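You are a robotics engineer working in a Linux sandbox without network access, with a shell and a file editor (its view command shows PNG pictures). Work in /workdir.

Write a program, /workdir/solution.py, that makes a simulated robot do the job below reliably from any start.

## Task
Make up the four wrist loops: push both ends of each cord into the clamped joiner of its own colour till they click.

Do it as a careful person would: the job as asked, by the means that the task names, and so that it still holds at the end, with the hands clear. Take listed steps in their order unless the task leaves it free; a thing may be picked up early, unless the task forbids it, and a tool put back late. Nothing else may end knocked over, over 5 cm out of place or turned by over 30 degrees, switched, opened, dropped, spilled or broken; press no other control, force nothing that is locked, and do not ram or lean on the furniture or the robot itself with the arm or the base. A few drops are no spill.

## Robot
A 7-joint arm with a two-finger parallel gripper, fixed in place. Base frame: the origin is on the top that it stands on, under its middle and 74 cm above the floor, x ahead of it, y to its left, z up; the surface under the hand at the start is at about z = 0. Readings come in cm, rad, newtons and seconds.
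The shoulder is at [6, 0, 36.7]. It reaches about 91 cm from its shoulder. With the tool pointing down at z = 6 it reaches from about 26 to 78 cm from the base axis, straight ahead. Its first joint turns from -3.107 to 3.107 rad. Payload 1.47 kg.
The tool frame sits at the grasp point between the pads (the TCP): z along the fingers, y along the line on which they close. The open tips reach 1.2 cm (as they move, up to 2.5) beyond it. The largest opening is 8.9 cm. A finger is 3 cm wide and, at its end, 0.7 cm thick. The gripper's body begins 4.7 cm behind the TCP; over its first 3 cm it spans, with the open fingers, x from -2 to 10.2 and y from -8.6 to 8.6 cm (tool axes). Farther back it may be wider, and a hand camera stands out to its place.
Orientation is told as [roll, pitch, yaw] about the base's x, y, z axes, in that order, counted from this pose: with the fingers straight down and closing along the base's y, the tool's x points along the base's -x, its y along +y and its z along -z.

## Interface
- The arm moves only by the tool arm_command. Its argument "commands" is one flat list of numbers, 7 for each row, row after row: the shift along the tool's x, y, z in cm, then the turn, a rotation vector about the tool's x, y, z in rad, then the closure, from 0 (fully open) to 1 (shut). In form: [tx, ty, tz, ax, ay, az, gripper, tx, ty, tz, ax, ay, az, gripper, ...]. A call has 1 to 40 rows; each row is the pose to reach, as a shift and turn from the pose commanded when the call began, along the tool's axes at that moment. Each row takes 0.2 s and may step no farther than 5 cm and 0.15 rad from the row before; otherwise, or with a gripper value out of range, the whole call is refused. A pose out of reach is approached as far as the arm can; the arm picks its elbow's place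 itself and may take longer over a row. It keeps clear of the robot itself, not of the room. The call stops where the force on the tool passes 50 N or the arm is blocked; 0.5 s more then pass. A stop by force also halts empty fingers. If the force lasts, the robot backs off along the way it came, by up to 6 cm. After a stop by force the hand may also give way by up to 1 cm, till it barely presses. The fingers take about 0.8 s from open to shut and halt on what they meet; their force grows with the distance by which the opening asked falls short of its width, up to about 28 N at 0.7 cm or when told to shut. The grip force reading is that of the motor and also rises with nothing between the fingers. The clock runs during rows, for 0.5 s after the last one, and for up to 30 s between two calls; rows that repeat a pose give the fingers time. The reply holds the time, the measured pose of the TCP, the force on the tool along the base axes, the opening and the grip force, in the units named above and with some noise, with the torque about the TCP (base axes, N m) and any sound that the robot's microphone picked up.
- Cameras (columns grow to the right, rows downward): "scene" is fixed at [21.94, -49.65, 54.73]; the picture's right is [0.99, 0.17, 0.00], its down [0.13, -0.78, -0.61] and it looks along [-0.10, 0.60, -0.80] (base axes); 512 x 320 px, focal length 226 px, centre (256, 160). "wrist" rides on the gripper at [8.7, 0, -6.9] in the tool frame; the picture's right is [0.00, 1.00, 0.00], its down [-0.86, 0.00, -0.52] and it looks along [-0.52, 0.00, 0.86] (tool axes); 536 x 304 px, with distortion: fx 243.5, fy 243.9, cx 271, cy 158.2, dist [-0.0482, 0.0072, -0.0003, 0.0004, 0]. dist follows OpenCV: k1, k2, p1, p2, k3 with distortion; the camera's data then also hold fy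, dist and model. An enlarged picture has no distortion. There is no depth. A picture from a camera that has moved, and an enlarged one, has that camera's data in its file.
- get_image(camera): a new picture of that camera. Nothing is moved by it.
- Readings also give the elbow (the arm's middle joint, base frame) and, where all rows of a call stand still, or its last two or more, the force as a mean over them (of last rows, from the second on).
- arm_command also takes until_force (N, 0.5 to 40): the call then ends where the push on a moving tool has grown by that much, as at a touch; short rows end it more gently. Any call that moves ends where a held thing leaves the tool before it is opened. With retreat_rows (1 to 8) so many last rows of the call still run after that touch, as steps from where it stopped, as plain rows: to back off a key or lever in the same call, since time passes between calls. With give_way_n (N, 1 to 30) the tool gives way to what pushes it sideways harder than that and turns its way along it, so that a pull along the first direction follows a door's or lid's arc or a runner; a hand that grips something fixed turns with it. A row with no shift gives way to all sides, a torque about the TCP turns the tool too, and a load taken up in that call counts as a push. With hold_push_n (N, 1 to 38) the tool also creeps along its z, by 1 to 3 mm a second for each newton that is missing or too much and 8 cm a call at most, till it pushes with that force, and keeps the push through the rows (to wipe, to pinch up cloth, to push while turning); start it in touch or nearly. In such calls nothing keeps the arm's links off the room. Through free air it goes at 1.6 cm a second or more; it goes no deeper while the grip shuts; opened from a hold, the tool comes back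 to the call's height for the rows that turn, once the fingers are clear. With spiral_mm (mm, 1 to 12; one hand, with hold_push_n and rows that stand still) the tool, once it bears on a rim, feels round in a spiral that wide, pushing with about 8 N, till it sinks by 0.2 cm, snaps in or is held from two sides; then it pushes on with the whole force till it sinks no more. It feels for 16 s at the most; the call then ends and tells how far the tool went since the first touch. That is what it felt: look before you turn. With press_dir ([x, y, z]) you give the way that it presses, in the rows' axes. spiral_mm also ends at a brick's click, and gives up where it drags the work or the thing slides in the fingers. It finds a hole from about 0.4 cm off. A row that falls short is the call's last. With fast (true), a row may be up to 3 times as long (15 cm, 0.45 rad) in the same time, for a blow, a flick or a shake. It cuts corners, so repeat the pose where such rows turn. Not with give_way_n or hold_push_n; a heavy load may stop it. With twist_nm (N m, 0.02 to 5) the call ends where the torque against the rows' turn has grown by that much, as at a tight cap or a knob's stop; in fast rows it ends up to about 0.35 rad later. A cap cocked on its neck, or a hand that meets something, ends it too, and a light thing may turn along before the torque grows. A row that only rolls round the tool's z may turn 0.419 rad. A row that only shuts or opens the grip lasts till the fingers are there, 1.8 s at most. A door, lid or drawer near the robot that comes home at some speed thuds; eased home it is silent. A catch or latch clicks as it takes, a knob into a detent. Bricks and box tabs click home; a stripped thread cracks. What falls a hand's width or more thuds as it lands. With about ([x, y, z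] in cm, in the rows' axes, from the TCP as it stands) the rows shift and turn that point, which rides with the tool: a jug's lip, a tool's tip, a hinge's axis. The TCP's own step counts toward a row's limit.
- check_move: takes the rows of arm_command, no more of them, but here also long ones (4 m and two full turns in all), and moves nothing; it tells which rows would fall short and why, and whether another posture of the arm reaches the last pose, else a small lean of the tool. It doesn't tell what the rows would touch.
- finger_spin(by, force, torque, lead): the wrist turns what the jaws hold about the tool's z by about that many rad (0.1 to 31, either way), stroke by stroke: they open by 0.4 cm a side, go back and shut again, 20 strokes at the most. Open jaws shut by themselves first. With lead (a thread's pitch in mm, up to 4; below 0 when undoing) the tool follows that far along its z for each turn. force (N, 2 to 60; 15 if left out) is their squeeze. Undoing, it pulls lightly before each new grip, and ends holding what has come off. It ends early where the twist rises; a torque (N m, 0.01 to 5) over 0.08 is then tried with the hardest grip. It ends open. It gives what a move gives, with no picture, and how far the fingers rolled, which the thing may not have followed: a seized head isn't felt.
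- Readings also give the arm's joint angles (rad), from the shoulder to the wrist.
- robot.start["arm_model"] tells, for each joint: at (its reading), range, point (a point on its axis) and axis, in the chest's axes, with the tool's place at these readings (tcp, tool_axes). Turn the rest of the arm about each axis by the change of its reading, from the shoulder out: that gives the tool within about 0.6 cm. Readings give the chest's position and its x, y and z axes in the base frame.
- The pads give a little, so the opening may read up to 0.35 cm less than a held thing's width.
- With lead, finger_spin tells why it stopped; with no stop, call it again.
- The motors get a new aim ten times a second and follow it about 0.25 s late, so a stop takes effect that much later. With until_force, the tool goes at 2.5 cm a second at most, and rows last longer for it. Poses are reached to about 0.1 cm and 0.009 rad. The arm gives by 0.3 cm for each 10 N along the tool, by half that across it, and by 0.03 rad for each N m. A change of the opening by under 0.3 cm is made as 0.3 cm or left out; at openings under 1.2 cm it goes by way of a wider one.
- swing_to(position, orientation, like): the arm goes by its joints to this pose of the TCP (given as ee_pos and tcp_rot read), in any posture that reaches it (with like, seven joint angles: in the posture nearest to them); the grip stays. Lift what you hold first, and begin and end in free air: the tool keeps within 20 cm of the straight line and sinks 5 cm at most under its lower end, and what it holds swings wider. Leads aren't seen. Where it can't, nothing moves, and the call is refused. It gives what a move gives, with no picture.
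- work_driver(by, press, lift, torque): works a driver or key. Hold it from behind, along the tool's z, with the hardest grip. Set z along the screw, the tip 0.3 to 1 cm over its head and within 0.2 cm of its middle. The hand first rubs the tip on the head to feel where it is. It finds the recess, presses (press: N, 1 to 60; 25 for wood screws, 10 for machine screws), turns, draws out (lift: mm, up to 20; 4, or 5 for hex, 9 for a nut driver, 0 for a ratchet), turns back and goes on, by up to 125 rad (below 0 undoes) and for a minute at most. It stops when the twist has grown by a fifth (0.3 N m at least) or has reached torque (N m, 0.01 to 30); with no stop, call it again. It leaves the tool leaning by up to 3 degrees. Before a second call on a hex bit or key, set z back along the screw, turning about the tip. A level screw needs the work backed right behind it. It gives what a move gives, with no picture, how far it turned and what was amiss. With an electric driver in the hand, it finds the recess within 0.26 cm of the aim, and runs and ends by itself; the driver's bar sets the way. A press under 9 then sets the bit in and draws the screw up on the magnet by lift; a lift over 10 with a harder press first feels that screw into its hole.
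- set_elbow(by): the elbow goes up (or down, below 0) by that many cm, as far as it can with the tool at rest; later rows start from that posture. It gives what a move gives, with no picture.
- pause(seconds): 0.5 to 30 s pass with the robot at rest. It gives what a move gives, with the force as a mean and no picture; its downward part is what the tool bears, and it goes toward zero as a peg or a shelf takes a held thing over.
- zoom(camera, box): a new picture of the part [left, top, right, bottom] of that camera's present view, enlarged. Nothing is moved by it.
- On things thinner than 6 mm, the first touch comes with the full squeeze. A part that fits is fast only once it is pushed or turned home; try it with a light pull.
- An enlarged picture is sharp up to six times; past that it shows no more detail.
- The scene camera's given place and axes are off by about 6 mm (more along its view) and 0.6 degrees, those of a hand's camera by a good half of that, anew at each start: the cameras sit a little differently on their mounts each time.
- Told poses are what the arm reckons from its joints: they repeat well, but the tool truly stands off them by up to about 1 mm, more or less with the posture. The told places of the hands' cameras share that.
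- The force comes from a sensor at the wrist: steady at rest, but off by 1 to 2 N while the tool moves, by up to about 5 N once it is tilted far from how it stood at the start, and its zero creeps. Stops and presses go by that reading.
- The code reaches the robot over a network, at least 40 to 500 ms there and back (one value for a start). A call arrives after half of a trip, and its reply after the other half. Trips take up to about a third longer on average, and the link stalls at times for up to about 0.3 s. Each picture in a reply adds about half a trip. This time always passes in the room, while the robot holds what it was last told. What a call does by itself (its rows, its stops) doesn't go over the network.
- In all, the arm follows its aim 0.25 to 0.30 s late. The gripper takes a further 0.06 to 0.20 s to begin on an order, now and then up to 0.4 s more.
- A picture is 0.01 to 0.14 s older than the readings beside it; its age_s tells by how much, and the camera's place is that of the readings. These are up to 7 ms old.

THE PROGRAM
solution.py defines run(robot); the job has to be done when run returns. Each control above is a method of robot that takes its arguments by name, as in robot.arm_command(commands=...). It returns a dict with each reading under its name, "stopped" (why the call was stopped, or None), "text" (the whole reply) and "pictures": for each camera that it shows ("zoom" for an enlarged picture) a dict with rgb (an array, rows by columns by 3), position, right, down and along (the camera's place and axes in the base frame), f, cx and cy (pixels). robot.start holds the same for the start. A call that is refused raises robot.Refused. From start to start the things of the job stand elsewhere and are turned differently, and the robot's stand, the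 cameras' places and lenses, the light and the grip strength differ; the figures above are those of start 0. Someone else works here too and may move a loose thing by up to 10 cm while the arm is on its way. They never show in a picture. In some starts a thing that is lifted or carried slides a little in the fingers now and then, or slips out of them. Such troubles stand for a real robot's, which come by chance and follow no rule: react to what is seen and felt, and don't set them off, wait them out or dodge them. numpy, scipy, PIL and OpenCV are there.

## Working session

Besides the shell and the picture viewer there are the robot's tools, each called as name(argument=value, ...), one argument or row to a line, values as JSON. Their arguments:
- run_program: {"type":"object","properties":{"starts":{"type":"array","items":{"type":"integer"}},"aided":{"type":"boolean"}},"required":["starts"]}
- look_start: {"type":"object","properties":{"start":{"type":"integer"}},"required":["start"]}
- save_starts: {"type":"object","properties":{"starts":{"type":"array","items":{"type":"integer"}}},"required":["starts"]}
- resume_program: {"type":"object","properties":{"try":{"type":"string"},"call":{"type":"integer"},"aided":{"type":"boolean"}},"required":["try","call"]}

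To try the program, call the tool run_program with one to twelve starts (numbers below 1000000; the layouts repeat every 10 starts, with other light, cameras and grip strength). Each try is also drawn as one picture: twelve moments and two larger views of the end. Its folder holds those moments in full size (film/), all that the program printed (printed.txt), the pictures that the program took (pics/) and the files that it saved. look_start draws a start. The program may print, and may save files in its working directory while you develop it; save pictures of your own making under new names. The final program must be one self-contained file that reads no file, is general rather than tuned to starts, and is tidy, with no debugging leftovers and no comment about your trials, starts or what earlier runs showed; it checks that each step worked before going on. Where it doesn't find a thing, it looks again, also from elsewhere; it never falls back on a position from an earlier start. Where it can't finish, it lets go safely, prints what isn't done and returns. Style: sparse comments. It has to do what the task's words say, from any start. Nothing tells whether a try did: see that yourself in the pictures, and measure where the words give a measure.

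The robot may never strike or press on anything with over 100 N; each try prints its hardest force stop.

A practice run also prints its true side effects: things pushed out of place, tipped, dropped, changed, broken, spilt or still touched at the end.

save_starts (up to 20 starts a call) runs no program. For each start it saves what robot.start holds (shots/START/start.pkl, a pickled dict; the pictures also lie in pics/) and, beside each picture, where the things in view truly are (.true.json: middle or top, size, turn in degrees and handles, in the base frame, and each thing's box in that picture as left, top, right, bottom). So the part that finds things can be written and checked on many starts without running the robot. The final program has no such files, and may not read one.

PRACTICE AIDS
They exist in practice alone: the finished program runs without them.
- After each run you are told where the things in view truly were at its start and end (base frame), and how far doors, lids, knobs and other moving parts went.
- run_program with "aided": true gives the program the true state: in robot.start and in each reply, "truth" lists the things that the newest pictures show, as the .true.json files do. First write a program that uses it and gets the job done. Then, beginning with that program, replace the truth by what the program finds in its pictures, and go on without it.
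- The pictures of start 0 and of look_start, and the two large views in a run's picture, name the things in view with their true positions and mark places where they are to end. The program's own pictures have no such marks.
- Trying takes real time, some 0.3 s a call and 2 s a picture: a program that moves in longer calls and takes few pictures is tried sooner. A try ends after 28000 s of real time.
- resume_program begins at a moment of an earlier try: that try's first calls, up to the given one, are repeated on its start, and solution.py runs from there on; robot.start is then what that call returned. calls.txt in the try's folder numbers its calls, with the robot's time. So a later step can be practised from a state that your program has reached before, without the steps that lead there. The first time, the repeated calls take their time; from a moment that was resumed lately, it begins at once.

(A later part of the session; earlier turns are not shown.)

View /workdir/pics/m.png

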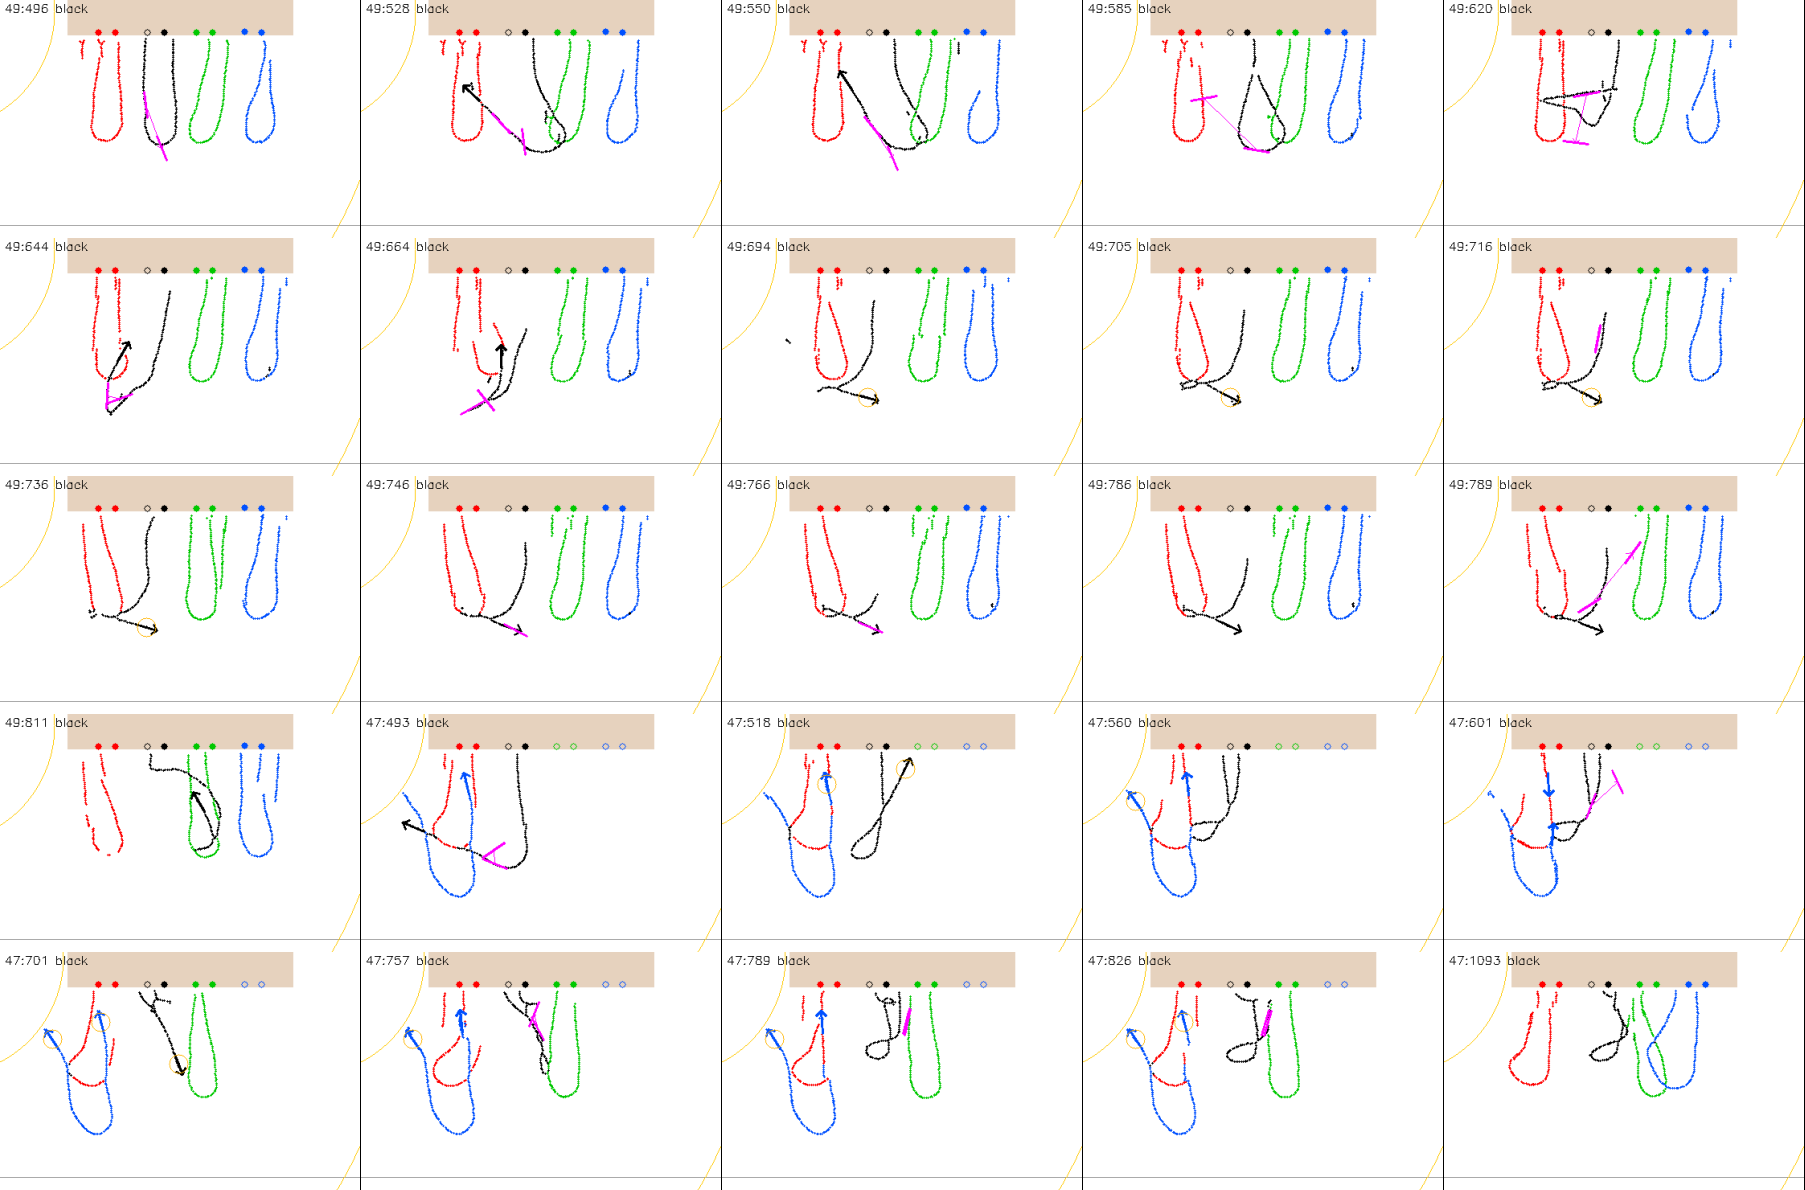

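```bash
cd /workdir && ls && wc -l parts/*.py && cat parts/a_head.py parts/d_arm.py
```

```text
build.sh
dev.py
ed.py
elb.py
ev.py
exp_head.py
hp.py
hp2.py
hp3.py
hp4.py
hp5.py
ik.py
ik2.py
lab.py
lab2.py
lab3.py
lab4.py
lay.py
lib.py
mkres.py
mont.py
ortho_dev.py
parts
parts_021
parts_023
parts_old
pics
plan.py
plan2.py
push.py
r_pitch.py
raw.py
replay.py
res.sh
runs
shots
sights.py
solution.py
start0
steps.py
stuck.py
stuck2.py
sv.py
t_cal.py
t_col.py
t_map.py
t_prof.py
t_rail.py
t_show.py
t_sight.py
t_tmp.py
tb.py
th.py
tm.py
  278 parts/a_head.py
   64 parts/b_rail.py
  202 parts/c_cords.py
  259 parts/d_arm.py
  540 parts/e_job.py
   57 parts/x_collect.py
   37 parts/x_faults.py
   81 parts/z_debug.py
 1518 total
"""Makes up four wrist loops: both ends of each cord go into the joiner of its colour.

Lengths are in cm, angles in rad, and all places are in the robot's base frame.
"""
import copy
import itertools

import cv2
import numpy as np
from scipy import ndimage
from scipy.optimize import least_squares
from scipy.spatial import cKDTree
from scipy.spatial.transform import Rotation

COLOURS = ("red", "black", "green", "blue")
UP = np.array([0.0, 0.0, 1.0])
TOOL_DOWN = np.diag([-1.0, 1.0, -1.0])

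SHOULDER = np.array([6.0, 0.0, 0.0])
STAND = np.array([[-13.5, -13.0], [14.0, 21.0]])
SHOULDER_HEIGHT = 36.7
UPPER_ARM, FOREARM = 29.8, 35.1
ELBOW_BACK = 6.0
LEAST_SPAN, MOST_SPAN = 15.8, 64.0
LEAST_TWIST, MOST_TWIST = 0.25, 2 * np.pi - 0.25
FULL_OPENING = 8.88
FINGER_TIP = 2.52
FINGER_HALF_WIDTH = 1.5
FINGER_THICKNESS = 0.7
# The outline of the gripper's body with its camera, and the wrist, in the tool's axes.
HAND = np.array([[x, side * y, -6] for x, y in ((-3, 3), (-2, 7.5), (2, 7.5), (6, 5), (11, 2)) for side in (-1, 1)]
                + [[0, 0, 0], [0, 0, -24.7]])
DRAG_HEIGHT = 7.0
TRAVEL_HEIGHT = 9.5
HOVER_HEIGHT = 12.0

TABLE_DEPTH = 30.0
JOINER_PITCH = 7.6
HOLE_PITCH = 2.6
HOLE_HEIGHT = 3.0
RIM_RADIUS = 0.36

PLUG_RADIUS = 0.5
PLUG_TIP = 1.75
PIN_LENGTH = 1.1
ENTERED = 0.2
CORD_LENGTH = 34.0
CORD_RADIUS = 0.17
POINTS_PER_CORD = 130
GRIP_BACK, GRIP_DEPTH = 1.1, 2.2
SIGHT_RANGE = 48.0
MOST_SETBACKS = 16
MOST_STEPS = 60
# A plug's radius along its axis, from the cord behind it to the pin's tip.
STATIONS = np.arange(-3.8, PLUG_TIP + 0.01, 0.075)
RADII = np.interp(STATIONS, [-1.76, -1.74, -1.15, 0.64, 0.66, 1.4, 1.75], [0.17, 0.31, 0.5, 0.5, 0.26, 0.28, 0.1])
# Spots (ahead, aside, weight) that a plug covers (+) or leaves bare (-).
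PROBES = np.array([(a, b, 1) for a in (-1.1, -0.55, 0, 0.5) for b in (-0.3, 0.3)]
                  + [(a, 0, 2) for a in (-3.0, -2.5, -2.0, 1.0, 1.4)]
                  + [(a, b, -1) for a in (-2.4, -1.0, 0.2, 1.5) for b in (-0.9, 0.9)]
                  + [(a, b, -1) for a in (2.3, 2.8) for b in (-0.3, 0, 0.3)]).T


def heading(angle):
    return np.stack([np.cos(angle), np.sin(angle), np.zeros(np.shape(angle))], -1)


def wrap(angle):
    return (angle + np.pi) % (2 * np.pi) - np.pi


def polar(point):
    x, y = point[..., 0] - SHOULDER[0], point[..., 1] - SHOULDER[1]
    return np.hypot(x, y), np.arctan2(y, x)


def twist_at(point, yaw):
    """A yaw counted from the radial direction; the wrist's range is nearly 0 to 2 pi of it."""
    return (yaw - polar(point)[1]) % (2 * np.pi)


def apart(points, others):
    return np.linalg.norm(points[..., :2] - others[..., :2], axis=-1)


def excess(value, low, high=np.inf):
    return abs(value - np.clip(value, low, high))


def stand_distance(points):
    """Level distance from the plate that carries the robot."""
    outside = np.maximum(STAND[0] - points[..., :2], points[..., :2] - STAND[1])
    return np.linalg.norm(np.maximum(outside, 0), axis=-1)


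def turn(vector):
    return Rotation.from_rotvec(vector).as_matrix()


def tool_axes(yaw, lean=0.0):
    """Fingers down, the camera looking along yaw; a positive lean raises its view."""
    return turn(UP * yaw) @ turn([0.0, -lean, 0.0]) @ TOOL_DOWN


def ramp(value, low, high):
    return np.clip((value - low) / (high - low), 0.0, 1.0)


def blur(image, sigma):
    return cv2.GaussianBlur(image, (0, 0), sigma)


def sample(image, pixels):
    pixels = np.asarray(pixels, float)
    return ndimage.map_coordinates(image, [pixels[..., 1], pixels[..., 0]], order=1, mode="nearest")


class View:
    """A picture with its camera. mount corrects the camera's place (3) and turn (3) in its own axes."""

    def __init__(self, picture, mount=np.zeros(6)):
        self.rgb = np.asarray(picture["rgb"], np.float32)[..., :3]
        self.told_position = np.array(picture["position"], float)
        axes = np.array([picture[k] for k in ("right", "down", "along")], float).T
        self.told_axes = Rotation.from_matrix(axes).as_matrix()
        self.focal = np.array([picture["f"], picture.get("fy", picture["f"])], float)
        self.centre = np.array([picture["cx"], picture["cy"]], float)
        self.dist = np.array(picture.get("dist", np.zeros(5)), float)
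        self.hidden = np.zeros(self.rgb.shape[:2], np.uint8)
        self.set_mount(mount)

    def set_mount(self, mount):
        self.position = self.told_position + self.told_axes @ mount[:3]
        self.axes = self.told_axes @ turn(mount[3:])

    def project(self, points):
        local = (np.asarray(points, float) - self.position) @ self.axes
        depth = np.maximum(local[..., 2], 1e-3)
        x, y = local[..., 0] / depth, local[..., 1] / depth
        r2 = np.minimum(x * x + y * y, 3.0)
        k1, k2, p1, p2, k3 = self.dist
        scale = 1 + r2 * (k1 + r2 * (k2 + r2 * k3))
        bent = np.stack([x * scale + 2 * p1 * x * y + p2 * (r2 + 2 * x * x),
                         y * scale + 2 * p2 * x * y + p1 * (r2 + 2 * y * y)], -1)
        return np.where(local[..., 2:] > 1.0, bent * self.focal + self.centre, -1e3)

    def holds(self, pixels, margin=0):
        size = np.array(self.rgb.shape[1::-1]) - 1
        return np.all((pixels >= margin) & (pixels <= size - margin), -1)

    def warp(self, points):
        """The picture at a grid of points, and which of them it covers."""
        pixels = self.project(points).astype(np.float32)
        patch = cv2.remap(self.rgb, pixels, None, cv2.INTER_LINEAR, borderMode=cv2.BORDER_REPLICATE)
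        return patch, self.holds(pixels)

    def shows(self, points):
        """Which points lie in the picture, hidden neither by the fingers nor by the robot's stand."""
        pixels = self.project(points)
        column, row = np.moveaxis(np.clip(pixels, 0, np.array(self.rgb.shape[1::-1]) - 1).astype(int), -1, 0)
        shown = self.holds(pixels, 1) & (self.hidden[row, column] == 0)
        for z in (6.5, 10.5):
            share = (z - points[..., 2:]) / (self.position[2] - points[..., 2:])
            shown &= stand_distance(points + share * (self.position - points)) > 0.7
        return shown


class Grid:
    """A level square raster round a point."""

    def __init__(self, centre, half, step):
        self.step = step
        self.origin = np.asarray(centre, float)[:2] - half
        self.size = int(2 * half / step) + 1

    def points(self, z):
        x, y = np.meshgrid(*(o + self.step * np.arange(self.size) for o in self.origin))
        return np.stack([x, y, np.full_like(x, z)], -1)

    def pixels(self, points):
        return (np.asarray(points)[..., :2] - self.origin) / self.step

    def place(self, row, column, z=0.0):
        return np.array([*(self.origin + self.step * np.array([column, row])), z])


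def log_colours(rgb):
    logs = np.log(rgb + 8.0)
    return logs[..., 0] - logs[..., 1], logs[..., 2] - logs[..., 1], logs[..., 1]


def is_wood(rgb):
    warm, cool, _ = log_colours(rgb)
    shiny = (cool < -0.25) & (warm < -0.4 * cool)
    return ((cool < -0.55) | shiny) & (warm > -0.05) & (warm < 0.45) & (rgb[..., 1] > 35)


def wood_colour(rgb):
    wood = is_wood(rgb)
    return np.median(rgb[wood], 0) if wood.sum() > 200 else np.float32([220, 185, 70])


def colour_maps(rgb, wood):
    """How much each pixel looks like each colour (0 to 1), judged against the table's wood."""
    warm, cool, light = log_colours(rgb)
    wood_warm, _, wood_light = log_colours(wood)
    warm, light = warm - wood_warm, light - wood_light
    bluish = ramp(cool, -0.15, 0.1)
    return {"red": ramp(warm, 0.15, 0.6) * ramp(cool, -0.9, -0.6),
            "green": ramp(-warm, 0.12, 0.55) * (1 - bluish),
            "blue": ramp(-warm, 0.25, 0.55) * bluish,
            "black": ramp(-light, 0.3, 1.0) * ramp(cool, -0.7, -0.25) * ramp(-abs(warm + 0.12), -0.5, -0.3)}


class Rail:
    """The clamp: the middle of its row of holes, and the heading in which ends go in."""

    def __init__(self, x, y, yaw, z=HOLE_HEIGHT):
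        self.middle = np.array([x, y, z])
        self.yaw = yaw
        self.inward = heading(yaw)
        self.along = heading(yaw - np.pi / 2)

    def joiner(self, colour):
        return self.middle + self.along * JOINER_PITCH * (COLOURS.index(colour) - 1.5)

    def hole(self, colour, side):
        return self.joiner(colour) + self.along * side * HOLE_PITCH / 2

    def holes(self):
        return np.array([self.hole(colour, side) for colour in COLOURS for side in (-1, 1)])

    def place(self, along, out, z=0.0):
        return (self.middle + self.along * along - self.inward * out) * [1, 1, 0] + UP * z

    def local(self, points):
        """Distance along the rail, and out in front of it."""
        offset = np.asarray(points)[..., :2] - self.middle[:2]
        return offset @ self.along[:2], -offset @ self.inward[:2]

    def distance(self, points):
        """Level distance from the clamp's board."""
        along, out = self.local(points)
        return np.hypot(np.maximum(abs(along) - 17.5, 0), np.maximum(abs(out + 2.7) - 3.2, 0))

    def covers(self, points):
        return self.distance(points) < 0.1


def find_rail(view):
    """The rail's rough pose from its row of coloured joiners, and how well it fits (0 to 1)."""
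    grid = Grid([0, 0], 85, 0.4)
    patch, seen = view.warp(grid.points(3.5))
    wood = wood_colour(patch[seen]) if seen.any() else wood_colour(view.rgb)
    maps = {k: blur(m * seen, 1.5) for k, m in colour_maps(patch, wood).items()}
    warm, cool, _ = log_colours(patch)
    maps["black"] = blur(ramp(cool, -0.45, -0.15) * ramp(-patch[..., 0] / wood[0], -0.9, -0.5) * seen, 1.5)
    brown = blur(ramp(warm - cool, 0.2, 0.45) * seen, 1.5)
    table = blur(np.float32(is_wood(patch) & seen), 3)
    rows, columns = np.nonzero(maps["green"] > 0.25)
    if not len(rows):
        return None, 0.0
    seeds = np.stack([columns, rows], -1)
    best = (None, 0.0)
    for yaw in np.radians(np.arange(0, 360, 2)):
        inward, along = heading(yaw)[:2], heading(yaw - np.pi / 2)[:2]

        def at(image, slot, back=0.0):
            return sample(image, seeds + (along * (slot - 2) * JOINER_PITCH + inward * back) / grid.step)

        fit = np.prod([at(maps[colour], slot) for slot, colour in enumerate(COLOURS)], 0) ** 0.25
        fit *= np.mean([at(brown, slot) for slot in (-0.55, 0.5, 1.5, 2.5, 3.55)], 0)
        fit *= np.mean([at(table, slot, -7) for slot in range(4)], 0)
        k = np.argmax(fit)
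        if fit[k] > best[1]:
            middle = grid.place(rows[k], columns[k])[:2] - along * JOINER_PITCH / 2 - inward * 1.2
            best = (Rail(*middle, yaw), fit[k])
    return best


def fold(position, axes):
    """How far the wrist is from the shoulder, and how far the upright elbow stands behind it."""
    wrist = position - 24.7 * axes[:, 2]
    out, up = polar(wrist)[0] - 7.6, wrist[2] - SHOULDER_HEIGHT
    span = np.hypot(out, up)
    opening = np.arccos(np.clip((UPPER_ARM ** 2 + span ** 2 - FOREARM ** 2) / (2 * UPPER_ARM * span), -1, 1))
    return span, -UPPER_ARM * np.cos(np.arctan2(up, out) + opening)


def yaw_of(axes):
    return np.arctan2(-axes[0, 1], axes[1, 1])


def eased(position, axes, about=None):
    """The tool's axes, tilted as far as it takes to bring the wrist within the elbow's range."""
    sideways = heading(polar(position)[1] + np.pi / 2)
    about = sideways if about is None else about * np.sign(about @ sideways)
    for _ in range(40):
        span = fold(position, axes)[0]
        if LEAST_SPAN <= span <= MOST_SPAN:
            break
        axes = turn(about * (0.01 if span < LEAST_SPAN else -0.01)) @ axes
    return axes


def pose_round(centre, axes, opening):
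    """The pose with centre between the pads and the lowest edge of a fingertip on the table."""
    height = abs(axes[2]) @ [FINGER_HALF_WIDTH, opening / 2 + FINGER_THICKNESS, FINGER_TIP]
    return centre + axes[:, 2] * (height - centre[2]) / axes[2, 2], axes


class Arm:
    """Moves the tool by poses in the base frame and keeps the newest readings."""

    def __init__(self, robot):
        self.robot = robot
        self.sounds = []
        self.note(robot.start)
        self.position, self.axes = self.true_position, self.true_axes
        self.closure = 0.0
        self.model = {key: np.array(value, float) for key, value in robot.start["arm_model"].items()}
        self.mount = np.zeros(6)
        self.lens = View(robot.start["pictures"]["wrist"])
        self.camera_place = self.axes.T @ (self.lens.position - self.position)
        self.camera_axes = self.axes.T @ self.lens.axes

    def note(self, reply):
        if reply.get("heard"):
            self.sounds.append(str(reply["heard"]))
        if "ee_pos" in reply:
            self.true_position = np.array(reply["ee_pos"], float)
            self.true_axes = Rotation.from_euler("xyz", reply["tcp_rot"]).as_matrix() @ TOOL_DOWN
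            self.force = np.array(reply.get("mean force", reply["contact_force"]), float)
            self.width = reply["gripper_width"]
            self.elbow = np.array(reply["elbow"], float)
            self.joints = np.array(reply["joint angles"], float)
        return reply

    def heard_click(self):
        return any(word in sound for sound in self.sounds for word in ("snap", "click"))

    @property
    def lean(self):
        return np.arcsin(np.clip(-self.axes[2, 0], -1, 1))

    @property
    def twist(self):
        by_joint = np.pi - self.joints[6] - self.joints[4]
        return by_joint + wrap(twist_at(self.position, yaw_of(self.axes)) - by_joint)

    def pose_at(self, joints):
        model = self.model
        position, axes = model["tcp"], model["tool_axes"].T
        for spin, point in zip(turn(model["axis"] * (joints - model["at"])[:, None])[::-1], model["point"][::-1]):
            position, axes = point + spin @ (position - point), spin @ axes
        return position + UP * SHOULDER_HEIGHT, axes

    def posture(self, position, axes):
        """Joint angles for a pose that keep the arm in its upright plane, and so the elbow off the walls."""
        def misses(joints):
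            place, frame = self.pose_at(joints)
            tilt = Rotation.from_matrix(frame @ axes.T).as_rotvec()
            return [*(place - position), *30 * tilt, joints[2], 0.3 * joints[4]]

        span, back = fold(position, axes)
        shoulder = np.arcsin(-back / UPPER_ARM) - 0.177
        elbow = 3.54 - np.arccos(max((UPPER_ARM ** 2 + FOREARM ** 2 - span ** 2) / (2 * UPPER_ARM * FOREARM), -1))
        guess = [polar(position)[1], shoulder, 0.0, elbow, 0.0, np.pi - shoulder - elbow,
                 np.pi - twist_at(position, yaw_of(axes))]
        bounds = self.model["range"].T + [[0.06], [-0.06]]
        return least_squares(misses, np.clip(guess, *bounds), bounds=bounds, ftol=1e-4).x

    def rows(self, poses):
        return [[*self.axes.T @ (position - self.position),
                 *Rotation.from_matrix(self.axes.T @ axes).as_rotvec(), self.closure] for position, axes in poses]

    def spaced(self, poses, step=4.0):
        """These poses, with others between them where one is too far from the last."""
        spaced = [(self.position, self.axes)]
        for position, axes in poses:
            start, start_axes = spaced[-1]
            shift, spin = position - start, Rotation.from_matrix(axes @ start_axes.T).as_rotvec()
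            count = int(max(np.linalg.norm(shift) / step, np.linalg.norm(spin) / 0.14)) + 1
            spaced += [(start + shift * k / count, turn(spin * k / count) @ start_axes) for k in range(1, count + 1)]
        return spaced[1:]

    def send(self, poses, loaded=False, **options):
        """Runs through poses; returns why the arm stopped early, if it did."""
        poses = self.spaced(poses)
        while poses:
            rows = np.array(self.rows(poses[:40]))
            turned = np.linalg.norm(rows[:, 3:6], axis=1) > 2.8
            count = np.argmax(turned) if turned.any() else len(rows)
            reply = self.note(self.robot.arm_command(commands=rows[:count].ravel().tolist(), **options))
            (self.position, self.axes), poses = poses[count - 1], poses[count:]
            off = np.linalg.norm(self.true_position - self.position)
            if reply["stopped"] or (off > 1.0 and not loaded):
                self.position, self.axes = self.true_position, self.true_axes
                return reply["stopped"] or "fell short"
            if not loaded:
                self.position = self.position + 0.3 * (self.true_position - self.position)
                self.axes = turn(0.3 * Rotation.from_matrix(self.true_axes @ self.axes.T).as_rotvec()) @ self.axes
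        return None

    def straight(self, position, axes=None, step=3.0, rest=0, **options):
        poses = self.spaced([(position, self.axes if axes is None else axes)], step)
        return self.send(poses + poses[-1:] * rest, **options)

    def settle(self, position, axes):
        """Takes out what is left between the tool and a pose nearby."""
        for _ in range(3):
            miss = position - self.true_position
            tilt = axes @ self.true_axes.T
            if np.linalg.norm(miss) < 0.05 and Rotation.from_matrix(tilt).magnitude() < 0.005:
                break
            self.straight(self.position + miss, tilt @ self.axes, loaded=True)

    def route(self, stations):
        """Poses through (position, yaw, lean) stations, going round the base and within the wrist's range."""
        last = np.array([*polar(self.position), self.position[2], self.twist, self.lean])
        poses = []
        for position, yaw, lean in stations:
            radius, bearing = polar(position)
            twist = last[3] if yaw is None else twist_at(position, yaw)
            change = np.array([radius, bearing, position[2], twist, lean]) - last
            change[1] = wrap(change[1])
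            length = np.linalg.norm([change[0], change[1] * max(radius, last[0]), change[2]])
            count = int(max(length / 3.5, np.hypot(change[1] + change[3], change[4]) / 0.13)) + 1
            for k in range(1, count + 1):
                r, b, z, t, tip = last + change * k / count
                place = SHOULDER + r * heading(b) + z * UP
                axes = eased(place, tool_axes(b + t, tip))
                while fold(place, axes)[1] > ELBOW_BACK and place[2] > min(last[2], position[2]) + 0.1:
                    place[2] -= 0.1
                poses.append((place, axes))
            last = last + change
        return poses

    def legs(self, stations):
        poses = self.route(stations)
        return [[poses[k] for k in leg] for leg in np.array_split(range(len(poses)), (len(poses) + 5) // 6)]

    def swing(self, position, axes):
        """Goes to a pose by the joints, into the upright posture; needs free air. Returns whether it got there."""
        angles = Rotation.from_matrix(axes @ TOOL_DOWN).as_euler("xyz")
        try:
            self.note(self.robot.swing_to(position=position.tolist(), orientation=angles.tolist(),
                                          like=self.posture(position, axes).tolist()))
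        except self.robot.Refused:
            return False
        self.position, self.axes = self.true_position, self.true_axes
        return np.linalg.norm(self.position - position) < 1

    def travel(self, *stations):
        """Follows a route with the empty hand; returns whether it arrived."""
        if not all(self.swing(*leg[-1]) for leg in self.legs(stations)):
            return False
        self.note(self.robot.pause(seconds=0.5))
        return True

    def glide(self, *stations, **options):
        """Follows a route exactly, righting the arm on the way; returns why it stopped early, if it did."""
        for leg in self.legs(stations):
            if 0.35 < abs(self.joints[2]) < 1 and self.position[2] > DRAG_HEIGHT - 0.5:
                self.swing(self.position, self.axes)
            elif abs((self.elbow - SHOULDER) @ heading(polar(self.position)[1] + np.pi / 2)) > 10:
                self.note(self.robot.set_elbow(by=15))
            stopped = self.send(leg, **options)
            if stopped:
                return stopped

    def can_reach(self, position, axes):
        reply = self.note(self.robot.check_move(commands=self.rows([(position, axes)])[0]))
        return "fall short" not in reply["text"]

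    def rise(self, height=TRAVEL_HEIGHT, **options):
        places = [self.position * [1, 1, 0] + UP * z for z in np.arange(height, self.position[2] + 0.3, -1.2)[::-1]]
        return self.send([(place, eased(place, self.axes)) for place in places], **options)

    def shut_round(self, centre, axes, opening, gap):
        """Feels for the table and shuts the fingers with their tips a gap above it; returns its height, or None."""
        position, _ = pose_round(centre, axes, opening)
        high, low = position + UP * 3.2, position + UP * 1.2
        self.open_to(opening)
        if self.straight(high, eased(high, axes)) or self.straight(low, axes, step=1.0, until_force=5):
            return None
        self.settle(low, axes)
        self.straight(self.position - UP * 1.5, step=0.12, rest=1, until_force=3)
        table = self.true_position[2] - position[2]
        if table > 0.4:
            return None
        table = min(table, 0.15)
        self.straight(position + UP * (table + max(gap - 1.5 * abs(axes[2, 1]), 0.04)), axes, rest=1)
        self.open_to(0)
        return table

    def open_to(self, width, **options):
        self.closure = float(np.clip(1 - width / FULL_OPENING, 0, 1))
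        return self.send([(self.position, self.axes)], **options)

    def camera_station(self, target, yaw, lean, distance):
        """The station that has target in the middle of the hand camera's picture."""
        axes = tool_axes(yaw, lean)
        return target - axes @ (self.camera_place + distance * self.camera_axes[:, 2]), yaw, lean

    def camera_at(self, position, axes):
        """The hand camera as it would stand with the tool at this pose."""
        view = copy.copy(self.lens)
        view.told_position, view.told_axes = position + axes @ self.camera_place, axes @ self.camera_axes
        view.set_mount(self.mount)
        return view

    def mark_hand(self, view):
        """Marks what the fingers hide in a view from the hand camera."""
        half = self.width / 2
        tiers = ((FINGER_TIP + 0.2, 0.95), (0.8, 1.5), (-1.2, 1.6), (-2.2, 4.2), (-5.0, 5.5))
        side = np.array([[1.75, half + spread, z] for z, spread in tiers] + [[-3.0, half + 5.5, -5.0]])
        outline = np.vstack([side, side[::-1] * [1, -1, 1]])
        view.hidden = np.zeros_like(view.hidden)
        cv2.fillPoly(view.hidden, [np.int32(view.project(self.true_position + outline @ self.true_axes.T))], 1)
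        return view

    def hand_mask(self):
        return self.mark_hand(self.camera_at(self.true_position, self.true_axes)).hidden

    def picture(self, camera="wrist"):
        picture = self.note(self.robot.get_image(camera=camera))["pictures"][camera]
        return self.mark_hand(View(picture, self.mount)) if camera == "wrist" else View(picture)

    def close_up(self, points, margin):
        """An enlarged picture from the hand camera that shows these points."""
        pixels = self.camera_at(self.true_position, self.true_axes).project(np.atleast_2d(points))
        size = np.array(self.lens.rgb.shape[1::-1], float)
        share = np.clip(np.max((np.ptp(pixels, axis=0) + 2 * margin) / size), 1 / 6, 0.98)
        corner = np.clip((pixels.min(0) + pixels.max(0) - share * size) / 2, 0, size * (1 - share))
        reply = self.note(self.robot.zoom(camera="wrist", box=[*corner.tolist(), *(corner + share * size).tolist()]))
        return self.mark_hand(View(reply["pictures"]["zoom"], self.mount))
```

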